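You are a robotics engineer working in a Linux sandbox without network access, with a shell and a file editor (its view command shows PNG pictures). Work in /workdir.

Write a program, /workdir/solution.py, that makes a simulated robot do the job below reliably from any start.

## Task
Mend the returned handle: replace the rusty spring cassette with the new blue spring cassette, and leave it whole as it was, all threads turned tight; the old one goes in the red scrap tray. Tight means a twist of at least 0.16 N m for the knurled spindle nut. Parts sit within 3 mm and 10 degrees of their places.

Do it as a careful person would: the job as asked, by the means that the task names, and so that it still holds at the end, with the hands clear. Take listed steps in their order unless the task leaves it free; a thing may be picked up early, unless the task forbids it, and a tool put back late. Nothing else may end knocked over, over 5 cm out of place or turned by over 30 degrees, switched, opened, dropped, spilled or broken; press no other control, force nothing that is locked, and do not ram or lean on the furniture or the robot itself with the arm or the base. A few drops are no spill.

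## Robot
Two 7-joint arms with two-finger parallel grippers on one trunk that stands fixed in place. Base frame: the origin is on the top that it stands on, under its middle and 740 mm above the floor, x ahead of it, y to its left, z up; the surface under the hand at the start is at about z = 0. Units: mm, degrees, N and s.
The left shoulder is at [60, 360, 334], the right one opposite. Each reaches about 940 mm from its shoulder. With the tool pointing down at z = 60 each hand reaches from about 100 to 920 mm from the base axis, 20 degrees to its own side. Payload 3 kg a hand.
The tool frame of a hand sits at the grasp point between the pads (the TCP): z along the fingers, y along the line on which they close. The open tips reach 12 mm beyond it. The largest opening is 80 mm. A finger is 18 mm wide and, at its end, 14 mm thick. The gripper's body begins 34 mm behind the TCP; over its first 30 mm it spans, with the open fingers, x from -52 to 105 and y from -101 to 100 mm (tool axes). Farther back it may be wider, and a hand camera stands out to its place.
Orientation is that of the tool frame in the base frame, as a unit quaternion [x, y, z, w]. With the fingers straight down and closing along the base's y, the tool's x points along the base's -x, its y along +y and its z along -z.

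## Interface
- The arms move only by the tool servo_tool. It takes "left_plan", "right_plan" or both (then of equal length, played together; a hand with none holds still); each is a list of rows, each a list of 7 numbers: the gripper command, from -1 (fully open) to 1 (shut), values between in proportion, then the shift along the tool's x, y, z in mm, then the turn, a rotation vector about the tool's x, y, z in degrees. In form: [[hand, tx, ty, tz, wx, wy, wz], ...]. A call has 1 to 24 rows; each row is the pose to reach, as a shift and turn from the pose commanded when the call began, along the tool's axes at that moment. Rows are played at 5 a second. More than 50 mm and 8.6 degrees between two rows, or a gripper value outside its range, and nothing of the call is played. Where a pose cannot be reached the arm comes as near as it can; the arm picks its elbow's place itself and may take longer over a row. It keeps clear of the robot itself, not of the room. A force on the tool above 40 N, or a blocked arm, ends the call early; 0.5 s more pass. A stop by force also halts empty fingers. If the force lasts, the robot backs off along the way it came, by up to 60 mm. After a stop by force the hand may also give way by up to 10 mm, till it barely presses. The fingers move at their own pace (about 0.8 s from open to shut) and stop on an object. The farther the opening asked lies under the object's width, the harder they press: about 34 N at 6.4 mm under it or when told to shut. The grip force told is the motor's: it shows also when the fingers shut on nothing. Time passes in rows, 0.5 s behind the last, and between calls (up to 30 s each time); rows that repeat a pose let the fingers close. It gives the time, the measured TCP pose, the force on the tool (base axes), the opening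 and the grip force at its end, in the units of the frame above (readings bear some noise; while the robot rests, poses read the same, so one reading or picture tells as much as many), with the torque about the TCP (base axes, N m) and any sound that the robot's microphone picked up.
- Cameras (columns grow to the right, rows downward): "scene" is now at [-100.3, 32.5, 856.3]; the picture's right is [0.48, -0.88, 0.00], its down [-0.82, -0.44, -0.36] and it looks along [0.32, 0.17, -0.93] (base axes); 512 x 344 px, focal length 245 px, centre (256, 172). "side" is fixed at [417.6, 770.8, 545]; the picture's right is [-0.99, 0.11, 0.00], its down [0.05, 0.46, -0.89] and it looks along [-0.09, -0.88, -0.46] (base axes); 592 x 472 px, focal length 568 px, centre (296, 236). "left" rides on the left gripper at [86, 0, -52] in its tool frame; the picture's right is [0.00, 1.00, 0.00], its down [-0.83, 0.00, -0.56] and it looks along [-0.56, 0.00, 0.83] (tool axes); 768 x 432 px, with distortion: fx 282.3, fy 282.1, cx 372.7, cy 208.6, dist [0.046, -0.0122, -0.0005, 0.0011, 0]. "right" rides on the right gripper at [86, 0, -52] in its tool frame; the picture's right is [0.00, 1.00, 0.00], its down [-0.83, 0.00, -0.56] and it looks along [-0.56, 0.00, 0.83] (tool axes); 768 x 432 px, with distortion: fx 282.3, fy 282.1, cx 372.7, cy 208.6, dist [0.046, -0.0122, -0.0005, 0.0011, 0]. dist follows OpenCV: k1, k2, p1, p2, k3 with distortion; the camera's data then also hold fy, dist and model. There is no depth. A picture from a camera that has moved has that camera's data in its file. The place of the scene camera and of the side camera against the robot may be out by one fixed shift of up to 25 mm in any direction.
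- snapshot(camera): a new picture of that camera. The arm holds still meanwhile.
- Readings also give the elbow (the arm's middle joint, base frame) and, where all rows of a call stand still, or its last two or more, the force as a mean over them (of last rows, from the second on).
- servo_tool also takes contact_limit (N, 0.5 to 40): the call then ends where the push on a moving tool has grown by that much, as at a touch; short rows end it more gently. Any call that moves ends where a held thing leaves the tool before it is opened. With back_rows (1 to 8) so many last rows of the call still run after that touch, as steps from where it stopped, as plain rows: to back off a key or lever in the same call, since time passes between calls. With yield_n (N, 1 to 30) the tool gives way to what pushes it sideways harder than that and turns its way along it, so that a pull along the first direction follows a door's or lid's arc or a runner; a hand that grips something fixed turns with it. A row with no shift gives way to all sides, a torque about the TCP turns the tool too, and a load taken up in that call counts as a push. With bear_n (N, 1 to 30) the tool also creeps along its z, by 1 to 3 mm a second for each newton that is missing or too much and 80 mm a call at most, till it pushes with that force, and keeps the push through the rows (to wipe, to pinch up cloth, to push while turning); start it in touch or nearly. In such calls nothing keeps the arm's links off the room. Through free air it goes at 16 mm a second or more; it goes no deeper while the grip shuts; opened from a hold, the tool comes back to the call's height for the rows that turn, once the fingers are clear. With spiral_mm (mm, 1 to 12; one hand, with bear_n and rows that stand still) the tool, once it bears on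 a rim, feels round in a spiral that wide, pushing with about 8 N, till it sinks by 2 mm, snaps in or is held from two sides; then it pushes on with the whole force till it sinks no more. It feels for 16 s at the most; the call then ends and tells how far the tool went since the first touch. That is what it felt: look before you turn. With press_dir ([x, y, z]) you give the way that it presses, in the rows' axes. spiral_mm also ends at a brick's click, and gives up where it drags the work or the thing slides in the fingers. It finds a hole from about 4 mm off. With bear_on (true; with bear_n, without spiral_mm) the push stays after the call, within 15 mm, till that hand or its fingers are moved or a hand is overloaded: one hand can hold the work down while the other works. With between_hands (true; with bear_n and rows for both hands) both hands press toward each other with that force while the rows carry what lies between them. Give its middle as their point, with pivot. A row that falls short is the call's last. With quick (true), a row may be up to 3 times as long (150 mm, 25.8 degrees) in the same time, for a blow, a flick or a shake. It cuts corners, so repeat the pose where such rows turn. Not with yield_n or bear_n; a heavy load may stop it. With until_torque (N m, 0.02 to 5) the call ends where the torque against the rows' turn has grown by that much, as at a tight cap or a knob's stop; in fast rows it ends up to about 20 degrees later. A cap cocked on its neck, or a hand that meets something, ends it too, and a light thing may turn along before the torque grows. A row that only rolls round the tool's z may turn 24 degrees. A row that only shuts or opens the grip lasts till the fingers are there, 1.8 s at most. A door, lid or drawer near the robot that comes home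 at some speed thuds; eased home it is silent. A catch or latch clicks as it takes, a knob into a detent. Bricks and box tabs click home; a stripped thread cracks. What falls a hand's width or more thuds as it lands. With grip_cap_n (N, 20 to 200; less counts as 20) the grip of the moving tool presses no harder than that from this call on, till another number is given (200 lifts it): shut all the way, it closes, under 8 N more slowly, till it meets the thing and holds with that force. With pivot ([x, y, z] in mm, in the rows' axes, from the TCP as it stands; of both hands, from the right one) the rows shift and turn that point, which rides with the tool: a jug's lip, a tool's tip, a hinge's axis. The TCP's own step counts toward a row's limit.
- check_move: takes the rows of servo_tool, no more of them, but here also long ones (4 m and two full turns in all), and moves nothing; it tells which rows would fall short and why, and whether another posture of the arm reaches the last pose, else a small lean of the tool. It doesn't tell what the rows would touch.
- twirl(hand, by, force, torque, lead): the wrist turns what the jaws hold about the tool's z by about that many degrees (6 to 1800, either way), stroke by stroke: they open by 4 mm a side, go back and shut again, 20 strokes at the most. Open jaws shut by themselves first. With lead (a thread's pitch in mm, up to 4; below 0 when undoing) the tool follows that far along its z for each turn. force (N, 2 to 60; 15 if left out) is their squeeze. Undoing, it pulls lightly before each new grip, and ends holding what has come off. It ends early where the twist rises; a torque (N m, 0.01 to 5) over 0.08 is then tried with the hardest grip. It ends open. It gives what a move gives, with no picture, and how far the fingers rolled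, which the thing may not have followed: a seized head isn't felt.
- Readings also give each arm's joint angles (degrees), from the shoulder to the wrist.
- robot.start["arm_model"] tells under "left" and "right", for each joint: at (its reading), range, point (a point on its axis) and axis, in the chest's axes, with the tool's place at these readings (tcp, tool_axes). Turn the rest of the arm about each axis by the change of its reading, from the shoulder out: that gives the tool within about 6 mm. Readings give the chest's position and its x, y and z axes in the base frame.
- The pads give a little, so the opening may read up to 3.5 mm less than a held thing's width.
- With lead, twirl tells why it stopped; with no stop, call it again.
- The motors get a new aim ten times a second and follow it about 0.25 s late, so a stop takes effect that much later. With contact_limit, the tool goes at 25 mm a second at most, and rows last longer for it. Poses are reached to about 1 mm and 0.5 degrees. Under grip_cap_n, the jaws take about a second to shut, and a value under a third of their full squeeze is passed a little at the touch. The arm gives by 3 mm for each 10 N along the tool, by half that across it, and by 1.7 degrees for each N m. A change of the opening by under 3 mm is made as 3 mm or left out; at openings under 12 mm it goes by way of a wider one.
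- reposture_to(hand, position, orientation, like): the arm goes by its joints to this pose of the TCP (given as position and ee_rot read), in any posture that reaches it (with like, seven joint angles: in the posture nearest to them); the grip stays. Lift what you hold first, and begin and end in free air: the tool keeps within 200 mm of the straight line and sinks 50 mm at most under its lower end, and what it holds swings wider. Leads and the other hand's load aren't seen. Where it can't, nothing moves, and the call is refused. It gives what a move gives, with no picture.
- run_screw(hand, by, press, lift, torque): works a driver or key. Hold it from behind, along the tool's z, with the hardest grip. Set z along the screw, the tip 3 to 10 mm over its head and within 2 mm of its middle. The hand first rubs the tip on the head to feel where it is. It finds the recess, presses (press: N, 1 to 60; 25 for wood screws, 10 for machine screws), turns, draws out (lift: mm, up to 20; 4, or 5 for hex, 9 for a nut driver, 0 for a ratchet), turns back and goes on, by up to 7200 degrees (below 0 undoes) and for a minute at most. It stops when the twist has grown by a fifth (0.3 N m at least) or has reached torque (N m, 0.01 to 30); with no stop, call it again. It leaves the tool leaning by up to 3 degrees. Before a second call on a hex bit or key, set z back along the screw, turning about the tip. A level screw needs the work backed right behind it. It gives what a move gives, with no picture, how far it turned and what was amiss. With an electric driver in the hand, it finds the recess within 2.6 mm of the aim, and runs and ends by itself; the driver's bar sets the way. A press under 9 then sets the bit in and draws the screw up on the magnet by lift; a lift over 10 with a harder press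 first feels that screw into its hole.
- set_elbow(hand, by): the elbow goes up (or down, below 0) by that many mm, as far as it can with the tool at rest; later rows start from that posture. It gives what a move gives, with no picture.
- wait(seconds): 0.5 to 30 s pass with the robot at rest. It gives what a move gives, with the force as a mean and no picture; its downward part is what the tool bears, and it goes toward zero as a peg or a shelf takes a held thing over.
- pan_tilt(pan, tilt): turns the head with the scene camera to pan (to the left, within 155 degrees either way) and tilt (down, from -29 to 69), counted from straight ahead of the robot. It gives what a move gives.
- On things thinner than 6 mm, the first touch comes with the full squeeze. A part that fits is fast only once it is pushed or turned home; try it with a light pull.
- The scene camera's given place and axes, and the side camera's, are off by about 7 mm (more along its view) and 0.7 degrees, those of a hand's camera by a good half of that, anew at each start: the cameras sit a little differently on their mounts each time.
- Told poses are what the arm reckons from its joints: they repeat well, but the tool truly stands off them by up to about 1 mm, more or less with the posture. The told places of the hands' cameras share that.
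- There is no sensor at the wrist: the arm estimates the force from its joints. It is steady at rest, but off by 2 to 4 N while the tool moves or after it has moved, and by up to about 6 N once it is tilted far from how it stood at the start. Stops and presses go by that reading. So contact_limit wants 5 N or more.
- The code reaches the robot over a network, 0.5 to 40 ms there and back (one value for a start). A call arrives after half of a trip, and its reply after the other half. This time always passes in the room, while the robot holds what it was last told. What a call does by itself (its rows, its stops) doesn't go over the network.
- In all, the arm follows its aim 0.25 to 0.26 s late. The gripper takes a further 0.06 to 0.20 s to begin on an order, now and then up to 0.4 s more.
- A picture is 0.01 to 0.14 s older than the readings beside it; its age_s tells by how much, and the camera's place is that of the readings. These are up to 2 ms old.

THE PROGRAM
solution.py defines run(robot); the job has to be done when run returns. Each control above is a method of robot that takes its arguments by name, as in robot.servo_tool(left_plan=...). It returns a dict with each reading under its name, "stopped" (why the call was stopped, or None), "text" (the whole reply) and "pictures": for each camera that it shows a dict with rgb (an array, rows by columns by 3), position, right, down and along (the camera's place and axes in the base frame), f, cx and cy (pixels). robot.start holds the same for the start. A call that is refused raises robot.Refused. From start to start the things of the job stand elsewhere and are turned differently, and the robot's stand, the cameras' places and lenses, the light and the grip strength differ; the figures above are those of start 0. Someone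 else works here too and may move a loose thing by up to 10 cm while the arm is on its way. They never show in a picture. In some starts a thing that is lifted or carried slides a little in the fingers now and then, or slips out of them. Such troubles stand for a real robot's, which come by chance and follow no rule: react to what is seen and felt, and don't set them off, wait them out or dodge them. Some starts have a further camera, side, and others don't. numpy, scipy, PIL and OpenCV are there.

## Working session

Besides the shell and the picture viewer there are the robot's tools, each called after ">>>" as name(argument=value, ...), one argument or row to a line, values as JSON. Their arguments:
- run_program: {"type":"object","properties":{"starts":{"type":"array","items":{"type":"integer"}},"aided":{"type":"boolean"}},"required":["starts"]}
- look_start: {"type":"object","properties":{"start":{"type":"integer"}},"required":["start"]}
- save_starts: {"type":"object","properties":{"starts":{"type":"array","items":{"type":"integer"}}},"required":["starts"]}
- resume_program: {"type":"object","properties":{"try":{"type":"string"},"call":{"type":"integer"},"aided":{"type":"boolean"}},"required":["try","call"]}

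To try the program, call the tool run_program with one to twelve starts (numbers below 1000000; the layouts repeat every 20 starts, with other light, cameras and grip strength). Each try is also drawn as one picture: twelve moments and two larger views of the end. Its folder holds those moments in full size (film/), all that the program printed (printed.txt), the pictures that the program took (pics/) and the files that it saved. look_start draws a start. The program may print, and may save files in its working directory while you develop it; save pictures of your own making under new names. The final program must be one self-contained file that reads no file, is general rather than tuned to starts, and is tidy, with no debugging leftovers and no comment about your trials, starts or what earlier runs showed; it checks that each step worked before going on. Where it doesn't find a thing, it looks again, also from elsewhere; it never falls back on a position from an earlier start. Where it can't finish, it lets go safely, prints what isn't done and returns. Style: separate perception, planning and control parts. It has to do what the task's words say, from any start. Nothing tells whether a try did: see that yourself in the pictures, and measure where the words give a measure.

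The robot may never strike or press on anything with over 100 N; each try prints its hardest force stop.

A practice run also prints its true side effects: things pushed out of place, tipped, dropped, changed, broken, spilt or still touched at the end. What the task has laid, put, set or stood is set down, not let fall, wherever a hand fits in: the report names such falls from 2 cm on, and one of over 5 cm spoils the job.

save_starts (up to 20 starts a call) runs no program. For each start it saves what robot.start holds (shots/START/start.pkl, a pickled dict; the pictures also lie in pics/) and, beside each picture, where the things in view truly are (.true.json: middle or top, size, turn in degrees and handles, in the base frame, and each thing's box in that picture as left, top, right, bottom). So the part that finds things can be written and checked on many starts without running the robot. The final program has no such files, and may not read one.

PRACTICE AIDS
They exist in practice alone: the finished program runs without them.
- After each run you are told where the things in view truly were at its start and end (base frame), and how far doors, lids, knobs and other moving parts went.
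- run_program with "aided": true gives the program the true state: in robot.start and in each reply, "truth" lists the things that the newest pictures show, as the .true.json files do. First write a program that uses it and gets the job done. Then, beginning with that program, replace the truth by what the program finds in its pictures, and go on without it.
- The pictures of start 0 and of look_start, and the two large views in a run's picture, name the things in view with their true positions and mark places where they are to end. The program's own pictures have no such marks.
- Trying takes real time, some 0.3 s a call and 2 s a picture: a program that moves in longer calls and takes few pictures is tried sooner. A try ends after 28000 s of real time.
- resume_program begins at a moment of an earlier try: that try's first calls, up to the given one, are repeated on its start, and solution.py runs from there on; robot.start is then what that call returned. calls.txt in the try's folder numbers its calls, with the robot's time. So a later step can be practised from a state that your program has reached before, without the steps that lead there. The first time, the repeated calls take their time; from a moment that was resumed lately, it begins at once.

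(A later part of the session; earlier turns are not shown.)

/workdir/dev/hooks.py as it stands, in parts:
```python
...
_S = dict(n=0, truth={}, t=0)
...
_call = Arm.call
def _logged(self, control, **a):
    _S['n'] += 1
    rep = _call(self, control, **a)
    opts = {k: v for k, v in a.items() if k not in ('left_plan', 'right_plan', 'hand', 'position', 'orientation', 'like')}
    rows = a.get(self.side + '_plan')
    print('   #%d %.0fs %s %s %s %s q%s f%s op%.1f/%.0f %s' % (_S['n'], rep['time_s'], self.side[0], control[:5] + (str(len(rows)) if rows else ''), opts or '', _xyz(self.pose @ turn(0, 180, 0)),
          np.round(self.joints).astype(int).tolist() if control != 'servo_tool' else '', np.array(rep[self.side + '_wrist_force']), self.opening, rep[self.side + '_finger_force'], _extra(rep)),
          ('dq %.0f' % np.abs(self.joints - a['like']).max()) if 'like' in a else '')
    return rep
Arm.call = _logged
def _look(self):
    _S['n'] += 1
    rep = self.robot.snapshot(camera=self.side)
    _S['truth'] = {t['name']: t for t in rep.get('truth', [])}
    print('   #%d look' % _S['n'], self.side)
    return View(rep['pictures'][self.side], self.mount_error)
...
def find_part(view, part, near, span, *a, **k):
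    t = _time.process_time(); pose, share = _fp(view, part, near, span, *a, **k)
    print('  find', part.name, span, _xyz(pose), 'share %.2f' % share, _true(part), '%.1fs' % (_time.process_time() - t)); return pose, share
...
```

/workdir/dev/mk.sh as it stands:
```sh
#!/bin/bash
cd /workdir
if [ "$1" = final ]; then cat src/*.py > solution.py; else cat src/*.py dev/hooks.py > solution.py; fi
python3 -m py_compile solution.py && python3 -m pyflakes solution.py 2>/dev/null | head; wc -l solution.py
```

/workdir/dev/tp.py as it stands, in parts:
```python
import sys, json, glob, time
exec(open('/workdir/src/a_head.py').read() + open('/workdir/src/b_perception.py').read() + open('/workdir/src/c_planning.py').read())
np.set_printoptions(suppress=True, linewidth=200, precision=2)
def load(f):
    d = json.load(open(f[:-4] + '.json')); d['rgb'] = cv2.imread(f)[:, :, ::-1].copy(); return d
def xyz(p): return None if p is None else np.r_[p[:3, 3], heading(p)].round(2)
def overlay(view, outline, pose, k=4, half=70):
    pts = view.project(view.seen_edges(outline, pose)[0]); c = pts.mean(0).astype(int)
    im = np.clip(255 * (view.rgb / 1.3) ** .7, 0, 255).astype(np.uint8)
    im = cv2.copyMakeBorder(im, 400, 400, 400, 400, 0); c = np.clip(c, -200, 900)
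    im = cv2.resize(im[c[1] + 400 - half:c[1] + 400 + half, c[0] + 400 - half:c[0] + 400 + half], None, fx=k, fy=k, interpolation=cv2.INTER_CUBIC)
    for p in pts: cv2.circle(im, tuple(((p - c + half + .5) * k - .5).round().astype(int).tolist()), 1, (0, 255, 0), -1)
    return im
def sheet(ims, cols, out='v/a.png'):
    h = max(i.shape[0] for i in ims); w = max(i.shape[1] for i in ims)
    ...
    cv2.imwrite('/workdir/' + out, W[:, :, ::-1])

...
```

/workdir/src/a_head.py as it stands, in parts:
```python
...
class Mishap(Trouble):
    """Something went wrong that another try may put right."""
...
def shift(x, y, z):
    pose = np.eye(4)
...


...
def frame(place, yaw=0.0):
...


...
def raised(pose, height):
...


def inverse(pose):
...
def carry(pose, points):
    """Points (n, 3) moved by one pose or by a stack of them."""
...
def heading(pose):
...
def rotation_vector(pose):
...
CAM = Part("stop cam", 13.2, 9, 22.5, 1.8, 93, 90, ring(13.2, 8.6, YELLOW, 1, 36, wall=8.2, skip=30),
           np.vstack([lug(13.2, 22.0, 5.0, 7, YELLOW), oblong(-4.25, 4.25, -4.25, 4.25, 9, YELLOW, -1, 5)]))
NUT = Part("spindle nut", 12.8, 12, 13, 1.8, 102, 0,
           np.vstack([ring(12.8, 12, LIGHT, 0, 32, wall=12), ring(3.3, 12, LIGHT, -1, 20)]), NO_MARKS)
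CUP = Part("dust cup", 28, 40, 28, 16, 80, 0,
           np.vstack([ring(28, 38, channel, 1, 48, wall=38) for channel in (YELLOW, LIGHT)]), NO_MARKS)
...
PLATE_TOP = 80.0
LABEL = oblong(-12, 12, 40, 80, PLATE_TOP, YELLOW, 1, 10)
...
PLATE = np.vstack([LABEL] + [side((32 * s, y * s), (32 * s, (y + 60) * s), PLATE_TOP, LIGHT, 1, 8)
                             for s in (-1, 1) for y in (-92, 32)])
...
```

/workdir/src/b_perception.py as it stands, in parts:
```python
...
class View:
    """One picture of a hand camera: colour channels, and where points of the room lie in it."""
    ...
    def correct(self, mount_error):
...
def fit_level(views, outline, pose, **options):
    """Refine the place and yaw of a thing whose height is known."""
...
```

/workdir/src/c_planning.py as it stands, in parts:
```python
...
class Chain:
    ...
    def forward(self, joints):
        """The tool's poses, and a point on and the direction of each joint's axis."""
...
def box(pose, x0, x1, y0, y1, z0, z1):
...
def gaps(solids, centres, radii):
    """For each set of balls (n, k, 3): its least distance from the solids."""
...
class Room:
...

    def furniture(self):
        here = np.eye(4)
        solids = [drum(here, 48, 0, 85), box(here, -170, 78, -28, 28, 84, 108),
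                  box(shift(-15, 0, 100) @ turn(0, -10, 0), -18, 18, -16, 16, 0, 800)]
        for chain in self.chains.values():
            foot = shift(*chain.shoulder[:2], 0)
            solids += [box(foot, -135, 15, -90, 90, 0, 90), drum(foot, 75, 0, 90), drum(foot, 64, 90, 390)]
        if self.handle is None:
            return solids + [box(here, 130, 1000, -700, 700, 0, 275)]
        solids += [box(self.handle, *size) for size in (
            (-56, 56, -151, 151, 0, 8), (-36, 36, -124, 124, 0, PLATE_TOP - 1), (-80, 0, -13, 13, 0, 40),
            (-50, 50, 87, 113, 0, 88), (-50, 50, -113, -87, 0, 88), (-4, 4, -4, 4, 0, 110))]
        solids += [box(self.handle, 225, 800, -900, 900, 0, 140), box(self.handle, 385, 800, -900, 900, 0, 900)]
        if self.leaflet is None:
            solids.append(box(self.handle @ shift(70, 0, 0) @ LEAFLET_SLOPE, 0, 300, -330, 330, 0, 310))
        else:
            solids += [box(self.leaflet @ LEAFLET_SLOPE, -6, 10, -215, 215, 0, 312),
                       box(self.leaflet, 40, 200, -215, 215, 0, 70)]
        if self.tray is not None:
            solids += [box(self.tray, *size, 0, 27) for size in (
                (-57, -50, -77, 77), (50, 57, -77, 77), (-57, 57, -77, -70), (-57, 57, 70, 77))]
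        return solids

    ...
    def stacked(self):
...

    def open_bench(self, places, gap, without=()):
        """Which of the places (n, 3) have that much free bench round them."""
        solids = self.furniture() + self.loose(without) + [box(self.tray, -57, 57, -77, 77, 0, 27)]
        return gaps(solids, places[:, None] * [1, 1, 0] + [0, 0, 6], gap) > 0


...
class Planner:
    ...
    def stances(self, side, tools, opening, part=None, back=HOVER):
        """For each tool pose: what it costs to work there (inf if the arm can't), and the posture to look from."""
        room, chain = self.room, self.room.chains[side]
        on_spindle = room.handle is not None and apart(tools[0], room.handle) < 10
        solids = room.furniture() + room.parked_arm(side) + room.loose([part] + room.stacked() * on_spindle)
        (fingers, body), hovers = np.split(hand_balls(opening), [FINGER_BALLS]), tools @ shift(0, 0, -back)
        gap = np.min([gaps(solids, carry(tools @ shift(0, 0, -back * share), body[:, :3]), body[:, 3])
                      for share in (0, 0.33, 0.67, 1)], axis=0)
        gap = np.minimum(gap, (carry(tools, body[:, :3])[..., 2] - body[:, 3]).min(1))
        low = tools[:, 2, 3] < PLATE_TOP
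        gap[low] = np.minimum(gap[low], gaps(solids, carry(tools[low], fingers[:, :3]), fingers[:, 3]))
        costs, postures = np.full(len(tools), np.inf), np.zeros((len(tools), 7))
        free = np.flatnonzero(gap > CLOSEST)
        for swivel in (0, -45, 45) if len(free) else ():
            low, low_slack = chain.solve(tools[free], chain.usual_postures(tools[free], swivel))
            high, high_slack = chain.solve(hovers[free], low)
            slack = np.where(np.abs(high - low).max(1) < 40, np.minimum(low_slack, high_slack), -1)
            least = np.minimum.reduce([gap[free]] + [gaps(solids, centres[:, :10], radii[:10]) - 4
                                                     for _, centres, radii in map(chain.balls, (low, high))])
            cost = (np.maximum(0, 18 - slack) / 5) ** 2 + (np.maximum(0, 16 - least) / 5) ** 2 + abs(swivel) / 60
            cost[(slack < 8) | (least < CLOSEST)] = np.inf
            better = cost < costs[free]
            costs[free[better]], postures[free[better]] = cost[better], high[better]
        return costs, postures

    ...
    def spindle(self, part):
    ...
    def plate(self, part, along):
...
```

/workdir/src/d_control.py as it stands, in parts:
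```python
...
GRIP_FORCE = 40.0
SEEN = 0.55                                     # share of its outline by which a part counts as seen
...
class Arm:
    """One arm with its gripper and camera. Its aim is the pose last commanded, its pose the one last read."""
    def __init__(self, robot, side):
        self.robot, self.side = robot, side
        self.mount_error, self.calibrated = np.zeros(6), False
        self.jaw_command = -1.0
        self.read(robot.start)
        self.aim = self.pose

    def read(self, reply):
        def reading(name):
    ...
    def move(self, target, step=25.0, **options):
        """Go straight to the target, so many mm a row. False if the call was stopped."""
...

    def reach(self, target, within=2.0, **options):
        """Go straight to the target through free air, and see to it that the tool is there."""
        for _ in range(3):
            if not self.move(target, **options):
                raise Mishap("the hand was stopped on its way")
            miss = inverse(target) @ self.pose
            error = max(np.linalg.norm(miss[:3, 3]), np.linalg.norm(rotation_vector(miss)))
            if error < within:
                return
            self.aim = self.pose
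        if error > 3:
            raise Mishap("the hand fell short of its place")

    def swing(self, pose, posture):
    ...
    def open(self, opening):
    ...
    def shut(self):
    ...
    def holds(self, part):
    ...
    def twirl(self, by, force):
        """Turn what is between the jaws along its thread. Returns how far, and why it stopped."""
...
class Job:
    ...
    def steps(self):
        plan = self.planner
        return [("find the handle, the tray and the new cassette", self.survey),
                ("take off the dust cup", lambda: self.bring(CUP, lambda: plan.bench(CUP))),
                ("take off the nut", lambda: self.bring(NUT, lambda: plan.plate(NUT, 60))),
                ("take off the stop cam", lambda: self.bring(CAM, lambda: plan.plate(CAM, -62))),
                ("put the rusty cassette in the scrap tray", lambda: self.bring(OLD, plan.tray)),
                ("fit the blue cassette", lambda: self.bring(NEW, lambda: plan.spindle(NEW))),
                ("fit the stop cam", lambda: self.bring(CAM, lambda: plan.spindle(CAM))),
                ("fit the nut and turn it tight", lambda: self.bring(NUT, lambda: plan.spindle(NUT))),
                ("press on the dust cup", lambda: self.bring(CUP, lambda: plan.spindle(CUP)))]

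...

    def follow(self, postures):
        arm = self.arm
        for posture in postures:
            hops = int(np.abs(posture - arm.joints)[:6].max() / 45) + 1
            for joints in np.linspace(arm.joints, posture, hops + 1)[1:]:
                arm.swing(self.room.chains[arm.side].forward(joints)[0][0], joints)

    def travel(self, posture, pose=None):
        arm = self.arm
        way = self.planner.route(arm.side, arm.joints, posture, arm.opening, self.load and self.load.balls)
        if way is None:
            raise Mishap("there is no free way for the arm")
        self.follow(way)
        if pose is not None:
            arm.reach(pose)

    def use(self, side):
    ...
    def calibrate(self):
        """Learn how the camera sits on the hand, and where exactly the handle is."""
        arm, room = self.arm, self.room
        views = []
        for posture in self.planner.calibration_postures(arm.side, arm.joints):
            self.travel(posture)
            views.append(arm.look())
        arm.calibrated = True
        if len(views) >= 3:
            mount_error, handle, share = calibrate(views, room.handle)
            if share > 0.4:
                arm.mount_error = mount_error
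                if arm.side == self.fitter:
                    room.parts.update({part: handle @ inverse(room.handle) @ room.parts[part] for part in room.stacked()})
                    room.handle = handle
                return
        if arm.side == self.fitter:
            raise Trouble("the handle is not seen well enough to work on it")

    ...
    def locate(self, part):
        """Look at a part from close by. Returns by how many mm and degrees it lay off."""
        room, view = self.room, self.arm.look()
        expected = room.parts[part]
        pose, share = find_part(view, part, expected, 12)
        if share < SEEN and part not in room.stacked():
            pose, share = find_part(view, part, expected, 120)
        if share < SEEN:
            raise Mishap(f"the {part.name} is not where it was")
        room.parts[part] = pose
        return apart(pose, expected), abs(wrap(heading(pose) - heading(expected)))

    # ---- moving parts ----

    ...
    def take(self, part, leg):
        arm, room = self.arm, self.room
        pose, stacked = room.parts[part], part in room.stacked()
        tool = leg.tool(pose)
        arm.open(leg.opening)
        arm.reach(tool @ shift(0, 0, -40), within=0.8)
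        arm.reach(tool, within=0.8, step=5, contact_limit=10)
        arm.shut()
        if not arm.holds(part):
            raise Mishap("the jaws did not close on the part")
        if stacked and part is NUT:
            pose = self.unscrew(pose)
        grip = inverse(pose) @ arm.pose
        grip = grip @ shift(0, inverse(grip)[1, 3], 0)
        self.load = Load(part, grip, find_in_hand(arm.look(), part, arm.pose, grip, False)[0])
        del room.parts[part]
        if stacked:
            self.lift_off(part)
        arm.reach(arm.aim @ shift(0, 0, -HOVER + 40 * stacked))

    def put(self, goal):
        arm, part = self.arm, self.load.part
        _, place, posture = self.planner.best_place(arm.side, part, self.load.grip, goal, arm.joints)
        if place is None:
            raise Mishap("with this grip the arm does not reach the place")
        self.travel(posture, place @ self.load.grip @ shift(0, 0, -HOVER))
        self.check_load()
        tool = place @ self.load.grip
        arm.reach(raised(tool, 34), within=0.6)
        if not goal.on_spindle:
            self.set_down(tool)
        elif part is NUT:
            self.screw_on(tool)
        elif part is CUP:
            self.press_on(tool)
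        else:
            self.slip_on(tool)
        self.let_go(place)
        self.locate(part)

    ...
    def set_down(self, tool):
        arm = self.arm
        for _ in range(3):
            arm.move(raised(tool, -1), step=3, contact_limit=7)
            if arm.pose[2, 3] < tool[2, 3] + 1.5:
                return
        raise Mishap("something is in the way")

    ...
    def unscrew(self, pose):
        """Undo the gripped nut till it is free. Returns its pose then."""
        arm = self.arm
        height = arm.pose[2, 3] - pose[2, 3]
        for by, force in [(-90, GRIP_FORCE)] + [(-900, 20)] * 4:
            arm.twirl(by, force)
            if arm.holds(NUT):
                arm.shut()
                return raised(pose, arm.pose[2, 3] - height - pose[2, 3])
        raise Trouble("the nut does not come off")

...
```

View /workdir/runs/014_start1/film.png

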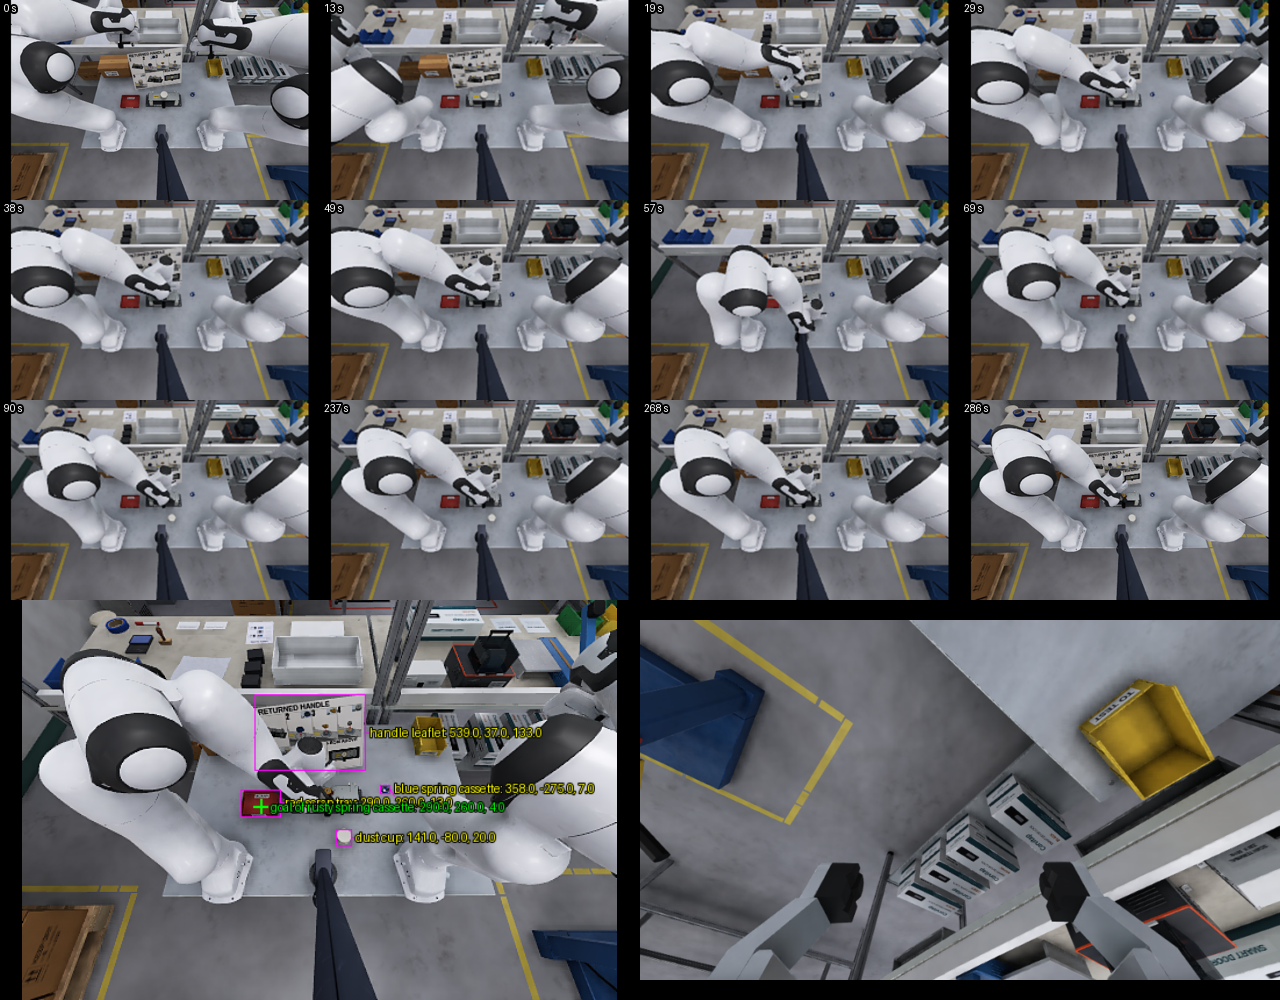

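```bash
cd /workdir && ls runs/014_start1/pics | head -40; cat > dev/t7.py <<'EOF'
exec(open('/workdir/dev/tp.py').read())
R='runs/014_start1/pics/'
fs=sorted(glob.glob(R+'*_left.png'))[1:]
print(fs)
V=[View(load(f),np.zeros(6)) for f in fs[:5]]
fix,h,s=calibrate(V,frame((299.7,-21.5,0),.4)); print(fix,xyz(h),s)
ims=[]
for v in V:
    v.correct(fix); p,s=fit_level([v],PLATE,h); p2,s2=fit_level([v],LABEL,h); c,s3=find_part(v,CUP,raised(h,80),5)
    print(xyz(p),round(s,2),'label',(p2@shift(0,60,0))[:2,3],'cup',xyz(c),round(s3,2), 'cam',v.place)
    ims.append(overlay(v,np.vstack([PLATE,CUP.rings+[0,0,80,0,0,0,0,0]]),h,2,160))
v=View(load(fs[6]),fix); 
ims.append(cv2.imread(fs[6])[:,64:704,::-1])
sheet(ims,3)
EOF
python3 dev/t7.py
```

```text
000_left.json
000_left.png
000_right.json
000_right.png
000_scene.json
000_scene.png
000_side.json
000_side.png
007_right.json
007_right.png
009_right.json
009_right.png
016_left.json
016_left.png
018_left.json
018_left.png
021_left.json
021_left.png
023_left.json
023_left.png
027_left.json
027_left.png
031_left.json
031_left.png
037_left.json
037_left.png
045_left.json
045_left.png
051_left.json
051_left.png
054_left.json
054_left.png
072_left.json
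072_left.png
077_left.json
077_left.png
['runs/014_start1/pics/016_left.png', 'runs/014_start1/pics/018_left.png', 'runs/014_start1/pics/021_left.png', 'runs/014_start1/pics/023_left.png', 'runs/014_start1/pics/027_left.png', 'runs/014_start1/pics/031_left.png', 'runs/014_start1/pics/037_left.png', 'runs/014_start1/pics/045_left.png', 'runs/014_start1/pics/051_left.png', 'runs/014_start1/pics/054_left.png', 'runs/014_start1/pics/072_left.png', 'runs/014_start1/pics/077_left.png']
[ 4.03  1.24  5.58  0.19 -0.38  0.09] [299.57 -19.37   0.    -0.17] 0.8444444444444444
[299.48 -19.37   0.    -0.14] 1.0 label [299.63  40.63] cup [298.85 -21.38  80.    -0.17] 0.32 cam [287.03   2.62 273.83]
[299.74 -18.81   0.    -0.31] 0.79 label [300.15  41.19] cup [299.83 -19.1   80.     1.13] 0.62 cam [224.82 -58.8  229.69]
[299.36 -19.47   0.    -0.44] 0.92 label [299.92  40.53] cup [299.81 -20.54  80.     1.6 ] 0.6 cam [252.57  97.39 229.78]
[299.8  -19.35   0.     0.03] 0.79 label [299.68  40.65] cup [298.93 -20.01  80.    -5.72] 0.61 cam [396.63  31.12 229.68]
[299.63 -19.22   0.    -0.18] 0.65 label [299.76  40.78] cup [299.51 -19.47  80.    -1.3 ] 0.59 cam [320.64 -88.6  229.47]
```

View /workdir/v/a.png

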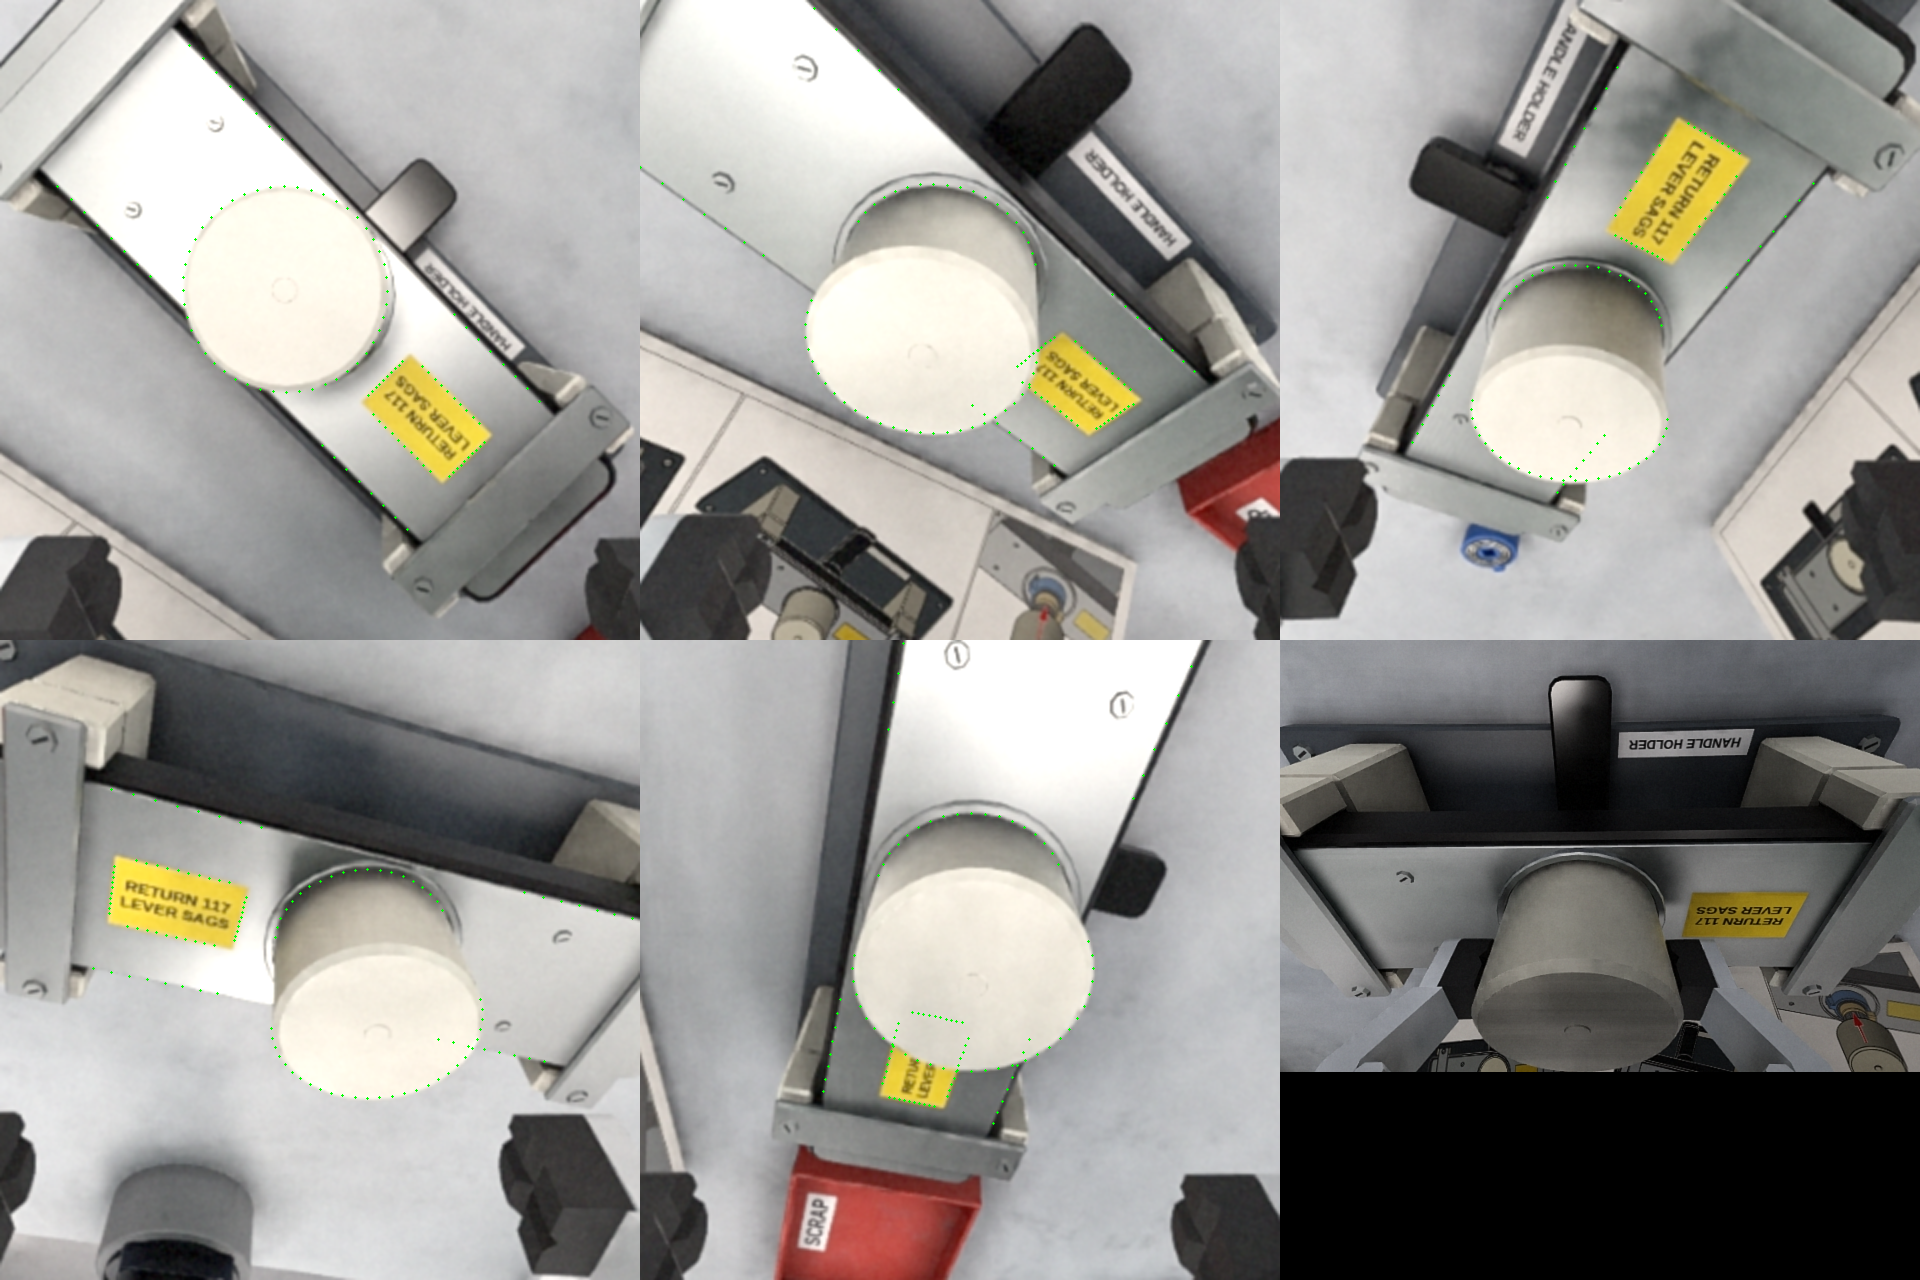

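```bash
cd /workdir && python3 - <<'EOF'
p='/workdir/src/c_planning.py'; s=open(p).read()
s=s.replace('''        solids += [box(self.handle, *size) for size in (
            (-56, 56, -151, 151, 0, 8), (-36, 36, -124, 124, 0, PLATE_TOP - 1), (-80, 0, -13, 13, 0, 40),
            (-50, 50, 87, 113, 0, 88), (-50, 50, -113, -87, 0, 88), (-4, 4, -4, 4, 0, 110))]
''','''        solids += self.clamps() + [box(self.handle, *size) for size in (
            (-56, 56, -151, 151, 0, 8), (-36, 36, -124, 124, 0, PLATE_TOP - 1), (-80, 0, -13, 13, 0, 40),
            (-4, 4, -4, 4, 0, 110))]
''')
s=s.replace('''    def furniture(self):
''','''    def clamps(self):
        return [] if self.handle is None else [box(self.handle, -50, 50, y - 14, y + 14, 0, 94) for y in (-100, 100)]

    def furniture(self):
''')
s=s.replace('''        low = tools[:, 2, 3] < PLATE_TOP
        gap[low] = np.minimum(gap[low], gaps(solids, carry(tools[low], fingers[:, :3]), fingers[:, 3]))
''','''        beside_fingers = solids if tools[0, 2, 3] < PLATE_TOP else room.clamps()
        gap = np.minimum(gap, gaps(beside_fingers, carry(tools, fingers[:, :3]), fingers[:, 3]))
''')
open(p,'w').write(s)

p='/workdir/src/d_control.py'; s=open(p).read()
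s=s.replace('''    def reach(self, target, within=2.0, **options):
        """Go straight to the target through free air, and see to it that the tool is there."""
        for _ in range(3):
            if not self.move(target, **options):
                raise Mishap("the hand was stopped on its way")
            miss = inverse(target) @ self.pose
            error = max(np.linalg.norm(miss[:3, 3]), np.linalg.norm(rotation_vector(miss)))
            if error < within:
                return
            self.aim = self.pose
        if error > 3:
            raise Mishap("the hand fell short of its place")
''','''    def is_at(self, target):
        miss = inverse(target) @ self.pose
        return np.linalg.norm(miss[:3, 3]) < 2 and np.linalg.norm(rotation_vector(miss)) < 2

    def reach(self, target, **options):
        """Go straight to the target through free air, and see to it that the tool is there."""
        for _ in range(3):
            if not self.move(target, **options):
                raise Mishap("the hand was stopped on its way")
            if self.is_at(target):
                return
            self.aim = self.pose
        raise Mishap("the hand fell short of its place")
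''')
s=s.replace('''        self.aim = self.pose
        if stopped:
            raise Mishap(f"the arm was stopped: {stopped}")''','''        self.aim = pose if self.is_at(pose) else self.pose
        if stopped:
            raise Mishap(f"the arm was stopped: {stopped}")''')
s=s.replace(", within=0.8","").replace(", within=0.6","")
s=s.replace('''    def follow(self, postures):
        arm = self.arm
        for posture in postures:
            hops = int(np.abs(posture - arm.joints)[:6].max() / 45) + 1
            for joints in np.linspace(arm.joints, posture, hops + 1)[1:]:
                arm.swing(self.room.chains[arm.side].forward(joints)[0][0], joints)
''','''    def follow(self, postures, end=None):
        """Go by the joints through the postures; end is the exact pose of the last."""
        arm, hops = self.arm, []
        for start, goal in zip([arm.joints] + postures, postures):
            hops += list(np.linspace(start, goal, int(np.abs(goal - start)[:6].max() / 45) + 2)[1:])
        poses = self.room.chains[arm.side].forward(np.array(hops))[0]
        if end is not None:
            poses[-1] = end
        for pose, posture in zip(poses, hops):
            arm.swing(pose, posture)
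''')
s=s.replace('''        self.follow(way)
        if pose is not None:
            arm.reach(pose)
''','''        self.follow(way, pose)
''')
s=s.replace("plan.plate(NUT, 60)","plan.plate(NUT, 54)").replace("plan.plate(CAM, -62)","plan.plate(CAM, -58)")
s=s.replace('''        if share < SEEN:
            raise Mishap(f"the {part.name} is not where it was")
        room.parts[part] = pose
''','''        if share < SEEN:
            raise Mishap(f"the {part.name} is not where it was")
        if part in room.stacked():
            pose[:2, 3] = room.handle[:2, 3]
        room.parts[part] = pose
''')
s=s.replace('''        height = arm.pose[2, 3] - pose[2, 3]
        for by, force in [(-90, GRIP_FORCE)] + [(-900, 20)] * 4:
            arm.twirl(by, force)
            if arm.holds(NUT):
                arm.shut()
                return raised(pose, arm.pose[2, 3] - height - pose[2, 3])
''','''        height, middles = arm.pose[2, 3] - pose[2, 3], []
        for by, force in [(-90, GRIP_FORCE)] + [(-900, 20)] * 4:
            arm.twirl(by, force)
            middles.append(arm.pose[:2, 3])
            if arm.holds(NUT):
                arm.shut()
                self.room.set_handle(frame((*np.mean(middles, axis=0), 0), heading(self.room.handle)))
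                return raised(self.room.handle, arm.pose[2, 3] - height)
''')
s=s.replace('''                    room.parts.update({part: handle @ inverse(room.handle) @ room.parts[part] for part in room.stacked()})
                    room.handle = handle
''','''                    room.set_handle(handle)
''')
s=s.replace("arm.move(raised(tool, -1), step=3, contact_limit=7)","arm.move(raised(tool, -2.5), step=3, contact_limit=6)")
open(p,'w').write(s)

p='/workdir/src/c_planning.py'; s=open(p).read()
s=s.replace('''    def open_bench(self''','''    def set_handle(self, handle):
        """Take a better pose for the handle, and with it for the parts on its spindle."""
        self.parts.update({part: handle @ inverse(self.handle) @ self.parts[part] for part in self.stacked()})
        self.handle = handle

    def open_bench(self''')
open(p,'w').write(s)

p='/workdir/dev/hooks.py'; s=open(p).read()
s=s.replace('''def _look(self):''','''_play = Arm.play
def _played(self, steps, **o):
    want = self.aim @ steps[-1]; r = _play(self, steps, **o)
    if r and 'bear_n' not in o: print('        err', (self.pose - want)[:3, 3])
    return r
Arm.play = _played
def _look(self):''')
s=s.replace("    _S['n'] += 1\n    rep = _call","    rep = _call").replace("    _S['n'] += 1\n    rep = self.robot.snapshot","    rep = self.robot.snapshot")
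s=s.replace("    rep = _call(self, control, **a)\n","    _S['n'] += 1\n    rep = _call(self, control, **a)\n").replace("    rep = self.robot.snapshot","    _S['n'] += 1\n    rep = self.robot.snapshot")
open(p,'w').write(s)
EOF
dev/mk.sh; head -30 runs/014_start1/calls.txt | cut -c1-150
```

```text
1369 solution.py
1 1.5 s reposture_to
2 3.2 s reposture_to
3 4.8 s reposture_to
4 5.8 s reposture_to
5 7.3 s reposture_to
6 7.3 s snapshot
7 8.5 s reposture_to
8 8.5 s snapshot
9 12.6 s reposture_to
10 14.6 s reposture_to
11 16.6 s reposture_to
12 18.5 s reposture_to
13 18.5 s snapshot
14 20.4 s reposture_to
15 20.4 s snapshot
16 23.7 s reposture_to
17 23.7 s snapshot
18 27.0 s reposture_to
19 27.0 s snapshot
20 28.8 s reposture_to
21 30.4 s reposture_to
22 30.5 s snapshot
23 37.8 s reposture_to
24 38.5 s servo_tool
25 38.5 s snapshot
26 39.3 s servo_tool
27 40.2 s servo_tool
28 42.5 s servo_tool
29 44.0 s servo_tool
30 44.0 s snapshot
```

>>> run_program(
  starts=[1,2,3],
  aided=true,
)

```text
start 1: the program ran to its end; ended at 280 s after 62 calls; force stops 0; side effects: spindle nut is still touched; picture: runs/015_start1/film.png
truly, at the start (base frame, mm): blue spring cassette middle [358.0, -275.0, 7.0], turned -49.0 degrees; dust cup middle [300.0, -20.0, 100.0], turned -90.0 degrees; red scrap tray top [290.0, 260.0, 4.0], turned -90.0 degrees; returns carton middle [620.0, 410.0, 65.0], turned -88.0 degrees; handle leaflet middle [539.0, 37.0, 133.0], turned -80.0 degrees; foam block middle [870.0, 340.0, 130.0]; test bin middle [620.0, -500.0, 38.0], turned -93.0 degrees; red scrap tray middle [290.0, 260.0, 13.0], turned -90.0 degrees
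truly, at the end (base frame, mm): blue spring cassette middle [358.0, -275.0, 7.0], turned -49.0 degrees; stop cam middle [300.0, -16.0, 98.0], turned -90.0 degrees; knurled spindle nut middle [301.0, 29.0, 87.0], turned -130.0 degrees; dust cup middle [141.0, -80.0, 20.0], turned -87.0 degrees; rusty spring cassette middle [300.0, -22.0, 87.0], turned -90.0 degrees; red scrap tray top [290.0, 260.0, 4.0], turned -90.0 degrees; handle leaflet middle [539.0, 37.0, 133.0], turned -80.0 degrees; red scrap tray middle [290.0, 260.0, 13.0], turned -90.0 degrees
 147, -4, 25, 96] f[ 0.7  1.4 -0.2] op38.8/0 fingers rolled: -900.0 | strokes: 6 
   #51 234s l twirl {'by': -900, 'force': 20, 'lead': -1.0} (299.9 -20.2 120.2 y34.8 t0.8) q[40, 8, 16, 147, -6, 27, 97] f[ 0.6  0.  -0.5] op38.8/0 fingers rolled: -900.0 | strokes: 6 
   #52 266s l twirl {'by': -900, 'force': 20, 'lead': -1.0} (300.1 -19.6 125.3 y34.9 t0.7) q[40, 7, 17, 147, -4, 28, 96] f[ 0.3  0.4 -0.9] op24.7/19 fingers rolled: -360.0 | strokes: 3 | stopped: it has come off its thread and is still held 
   #53 267s l servo3 {'grip_cap_n': 40.0} (300.1 -19.6 125.1 y35.0 t0.7) q f[ 0.   0.5 -0.8] op24.3/39  
        err [ 0.   0.  -0.2]
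   #54 look left
  inhand spindle nut (299.9 -18.9 111.7 y-0.1 t0.6) d_tool [-0.48  0.49 -0.33] rot [ 0.35 -0.5  -0.13] px 2.35 share 0.15 TRUE [300.0, -19.0, 119.0] y-10.0 t1
   #55 269s l servo9  (300.6 -19.9 165.5 y35.0 t0.7) q f[ 0.6  0.6 -0.2] op24.3/39  
        err [ 0.5 -0.3  0.2]
   #56 270s l servo2  (300.0 -19.5 200.1 y34.9 t0.7) q f[ 0.1  0.8 -1. ] op24.3/39  
        err [-0.29  0.48 -0.2 ]
   #57 274s l repos  (298.6 33.9 168.3 y-84.8 t0.6) q[50, -7, 4, 155, 0, 32, -31] f[1.  0.5 1. ] op24.3/39  dq 4
   #58 look left
  inhand spindle nut (297.8 38.6 158.3 y-120.0 t1.2) d_tool [ 4.93 -0.92 -3.4 ] rot [-0.95  1.35 -0.09] px 4.24 share 0.62 TRUE [299.0, 34.0, 162.0] y-130.0 t1
   #59 275s l servo2  (300.6 30.0 124.1 y-84.7 t2.1) q f[0.9 0.  0.6] op24.3/39  
        err [-0.25  0.21 -0.34]
   #60 278s l servo13 {'contact_limit': 6} (301.2 29.7 92.7 y-84.8 t2.0) q f[1.2 2.  0.4] op24.3/39 stopped in row 13 (left hand): the force on the tool changed by as much as was asked; the commanded pose now lies on the row's line, as far along as the tool got 
   #61 279s l servo2 {'contact_limit': 6} (300.6 29.4 93.0 y-84.7 t2.0) q f[1.5 1.6 0.2] op24.3/38 stopped in row 2 (left hand): the force on the tool changed by as much as was asked; the commanded pose now lies on the row's line, as far along as the tool got 
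   #62 280s l servo2 {'contact_limit': 6} (300.5 29.4 93.0 y-84.8 t2.0) q f[1.4 1.8 0.5] op24.3/39 stopped in row 2 (left hand): the force on the tool changed by as much as was asked; the commanded pose now lies on the row's line, as far along as the tool got 
spindle nut: something is in the way; trying again
Stopped: no recovery. Not done: take off the nut; take off the stop cam; put the rusty cassette in the scrap tray; fit the blue cassette; fit the stop cam; fit the nut and turn it tight; press on the dust cup.

start 2: the program ran to its end; ended at 68 s after 55 calls; force stops 0; side effects: none; picture: runs/015_start2/film.png
truly, at the start (base frame, mm): blue spring cassette middle [184.0, -262.0, 7.0], turned -34.0 degrees; dust cup middle [250.0, -20.0, 100.0], turned -90.0 degrees; red scrap tray top [240.0, 260.0, 4.0], turned -90.0 degrees; returns carton middle [570.0, 410.0, 65.0], turned -88.0 degrees; foam block middle [820.0, 340.0, 130.0]; handle leaflet middle [440.0, -103.0, 133.0], turned -100.0 degrees; test bin middle [570.0, -500.0, 38.0], turned -93.0 degrees; red scrap tray middle [240.0, 260.0, 13.0], turned -90.0 degrees
truly, at the end (base frame, mm): blue spring cassette middle [184.0, -262.0, 7.0], turned -34.0 degrees; stop cam middle [250.0, -16.0, 97.0], turned -90.0 degrees; knurled spindle nut middle [250.0, -20.0, 108.0], turned -90.0 degrees; dust cup middle [142.0, -79.0, 20.0], turned -88.0 degrees; rusty spring cassette middle [250.0, -23.0, 87.0], turned -90.0 degrees; red scrap tray top [240.0, 260.0, 4.0], turned -90.0 degrees; handle leaflet middle [440.0, -103.0, 133.0], turned -100.0 degrees; red scrap tray middle [240.0, 260.0, 13.0], turned -90.0 degrees
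t1.4) q f[-0.4 -0.4  0.7] op55.9/32  
        err [ 0.32 -0.03  0.17]
   #40 60s l servo13 {'contact_limit': 6} (141.2 -79.6 28.8 y-0.7 t1.4) q f[ 0.6 -1.5  1.1] op55.9/31 stopped in row 13 (left hand): the force on the tool changed by as much as was asked; the commanded pose now lies on the row's line, as far along as the tool got 
   #41 61s l servo1  (141.2 -79.6 28.7 y-0.7 t1.4) q f[ 0.5 -1.5  1.2] op75.9/0  
        err [ 0.   0.  -0.1]
   #42 63s l servo4  (138.9 -79.9 103.7 y-0.7 t1.4) q f[ 0.2 -0.1 -1.2] op75.9/0  
        err [-0.5  -0.01 -0.08]
   #43 look left
  find dust cup 12 (141.2 -80.0 0.0 y2.3 t0.0) share 0.74 TRUE [142.0, -79.0, 20.0] y-88.0 t0 0.0s
Done: take off the dust cup
  leg spindle nut ('left', '(249.3 -20.5 115.8 y-0.0 t0.0)', 'aside 0', 'direct', 'cost 0.7') 0.1s
   #44 64s l repos  (248.7 -20.5 191.1 y0.0 t0.3) q[69, -7, -5, 151, -1, 36, 64] f[ 0.7 -0.3 -0.3] op75.9/0  dq 5
   #45 look left
  find spindle nut 12 (249.4 -20.4 102.0 y4.9 t0.0) share 0.88 TRUE [250.0, -20.0, 108.0] y-90.0 t0 0.0s
   #46 65s l servo1  (249.1 -20.5 190.6 y4.8 t0.1) q f[ 0.6  0.4 -0.5] op75.9/0  
        err [-0.16  0.03 -0.2 ]
   #47 look left
  find spindle nut 12 (249.2 -20.8 102.0 y9.1 t0.0) share 0.75 TRUE [250.0, -20.0, 108.0] y-90.0 t0 0.0s
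   #48 66s l servo1  (249.0 -20.5 190.7 y8.9 t0.2) q f[ 1.8 -0.3 -1. ] op75.9/0  
        err [-0.26  0.03 -0.1 ]
   #49 look left
  find spindle nut 12 (249.3 -20.8 102.0 y13.2 t0.0) share 0.77 TRUE [250.0, -20.0, 108.0] y-90.0 t0 0.0s
   #50 66s l servo1  (248.9 -20.6 190.6 y13.0 t0.2) q f[ 2.3  0.1 -1.5] op75.9/0  
        err [-0.36 -0.07 -0.2 ]
   #51 look left
  find spindle nut 12 (249.3 -20.6 102.0 y17.3 t0.0) share 0.75 TRUE [250.0, -20.0, 108.0] y-90.0 t0 0.0s
   #52 67s l servo1  (248.8 -20.6 190.5 y17.2 t0.2) q f[ 1.3 -0.5  0.4] op75.9/0  
        err [-0.46 -0.07 -0.3 ]
   #53 look left
  find spindle nut 12 (249.2 -20.8 102.0 y11.1 t0.0) share 0.77 TRUE [250.0, -20.0, 108.0] y-90.0 t0 0.0s
   #54 68s l servo1  (248.8 -20.6 190.3 y11.3 t0.1) q f[ 0.2 -0.3  1.6] op75.9/0  
        err [-0.46 -0.07 -0.5 ]
   #55 look left
  find spindle nut 12 (249.2 -20.8 102.0 y15.0 t0.0) share 0.87 TRUE [250.0, -20.0, 108.0] y-90.0 t0 0.0s
spindle nut: the part does not stay in its place; trying again
Stopped: no recovery. Not done: take off the nut; take off the stop cam; put the rusty cassette in the scrap tray; fit the blue cassette; fit the stop cam; fit the nut and turn it tight; press on the dust cup.

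start 3: the program ran to its end; ended at 53 s after 34 calls; force stops 0; side effects: none; picture: runs/015_start3/film.png
truly, at the start (base frame, mm): blue spring cassette middle [182.0, -86.0, 7.0], turned -166.0 degrees; dust cup middle [300.0, -70.0, 100.0], turned -90.0 degrees; red scrap tray top [290.0, 210.0, 4.0], turned -90.0 degrees; handle leaflet middle [487.0, -124.0, 133.0], turned -93.0 degrees; returns carton middle [620.0, 360.0, 65.0], turned -88.0 degrees; foam block middle [870.0, 290.0, 130.0]; test bin middle [620.0, -550.0, 38.0], turned -93.0 degrees; red scrap tray middle [290.0, 210.0, 13.0], turned -90.0 degrees
truly, at the end (base frame, mm): blue spring cassette middle [182.0, -86.0, 7.0], turned -166.0 degrees; knurled spindle nut middle [300.0, -70.0, 108.0], turned -90.0 degrees; dust cup middle [412.0, 148.0, 20.0], turned -112.0 degrees; rusty spring cassette middle [300.0, -72.0, 87.0], turned -90.0 degrees; red scrap tray top [290.0, 210.0, 4.0], turned -90.0 degrees; red scrap tray middle [290.0, 210.0, 13.0], turned -90.0 degrees; returns carton middle [620.0, 360.0, 65.0], turned -88.0 degrees; handle leaflet middle [487.0, -124.0, 133.0], turned -93.0 degrees
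ook left
   #20 31s l repos  (305.2 -53.7 181.3 y104.7 t0.1) q[19, 3, 40, 140, -4, 37, -193] f[ 1.8 -1.6  0.7] op80.0/0  dq 4
   #21 look left
  calibrate 5 [ 1.67  3.96 -7.49  0.06 -0.03  0.17] (300.7 -67.0 0.0 y-0.1 t0.0) -> (300.2 -70.0 0.0 y-0.3 t0.0) share 0.89
Done: find the handle, the tray and the new cassette
  leg dust cup ('left', '(300.2 -70.0 108.0 y-0.3 t0.0)', 'aside 0', 'direct', 'cost 2.8') 0.5s
   #22 38s l repos  (300.2 -69.7 182.8 y-0.3 t0.1) q[61, 4, 0, 138, 0, 38, 60] f[ 2.2 -0.7  2.1] op80.0/0  dq 0
   #23 look left
  find dust cup 12 (300.5 -70.3 80.0 y-5.0 t0.0) share 0.71 TRUE [300.0, -70.0, 100.0] y-90.0 t0 0.0s
   #24 39s l servo1  (300.2 -69.7 182.9 y-5.2 t0.1) q f[ 1.6 -0.4  1.8] op80.0/0  
        err [ 0.02  0.33 -0.1 ]
   #25 look left
  find dust cup 12 (300.9 -70.2 80.0 y-3.2 t0.0) share 0.72 TRUE [300.0, -70.0, 100.0] y-90.0 t0 0.0s
   #26 40s l servo1  (300.2 -69.7 182.8 y-5.2 t0.1) q f[ 1.9 -0.3  1.7] op76.0/0  
        err [ 0.02  0.33 -0.2 ]
   #27 41s l servo2  (300.5 -69.9 148.2 y-3.2 t0.2) q f[ 1.9 -0.5  1.4] op76.0/0  
        err [0.32 0.13 0.2 ]
   #28 44s l servo9 {'contact_limit': 10} (300.5 -70.1 107.7 y-3.2 t0.2) q f[ 0.3 -0.3  1.6] op76.0/0  
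        err [ 0.32 -0.07 -0.3 ]
   #29 45s l servo3 {'grip_cap_n': 40.0} (300.6 -70.3 107.8 y-3.2 t0.1) q f[ 0.2 -0.2  1.7] op55.6/44  
        err [ 0.42 -0.27 -0.2 ]
   #30 look left
  inhand dust cup (301.6 -70.0 79.9 y-4.7 t2.3) d_tool [-1.46  0.43  0.1 ] rot [ 0.03 -2.34 -1.5 ] px 3.17 share 0.42 TRUE [300.0, -70.0, 100.0] y-90.0 t0
   #31 48s l servo11  (300.4 -69.8 124.0 y-3.2 t0.1) q f[ 2.  -1.1 -0.3] op55.6/44 heard: pop 
        err [0.22 0.23 0.  ]
   #32 49s l servo5  (300.3 -70.4 148.0 y-3.2 t0.1) q f[1.9 1.  1. ] op56.0/44  
        err [ 0.12 -0.37  0.  ]
   #33 50s l servo2  (300.1 -69.7 183.0 y-3.2 t0.1) q f[ 1.2 -0.4  0. ] op56.0/44  
        err [-0.08  0.33  0.  ]
   #34 53s l repos  (420.7 160.4 149.9 y-29.8 t0.2) q[41, -3, -12, 154, -1, 29, 0] f[ 1.9 -0.9  0.8] op2.8/0 heard: thud | stopped (left hand): the held thing left the tool; the commanded pose is now the measured one dq 13
dust cup: the arm was stopped: stopped (left hand): the held thing left the tool; the commanded pose is now the measured one; trying again
Stopped: no recovery. Not done: take off the dust cup; take off the nut; take off the stop cam; put the rusty cassette in the scrap tray; fit the blue cassette; fit the stop cam; fit the nut and turn it tight; press on the dust cup.
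```

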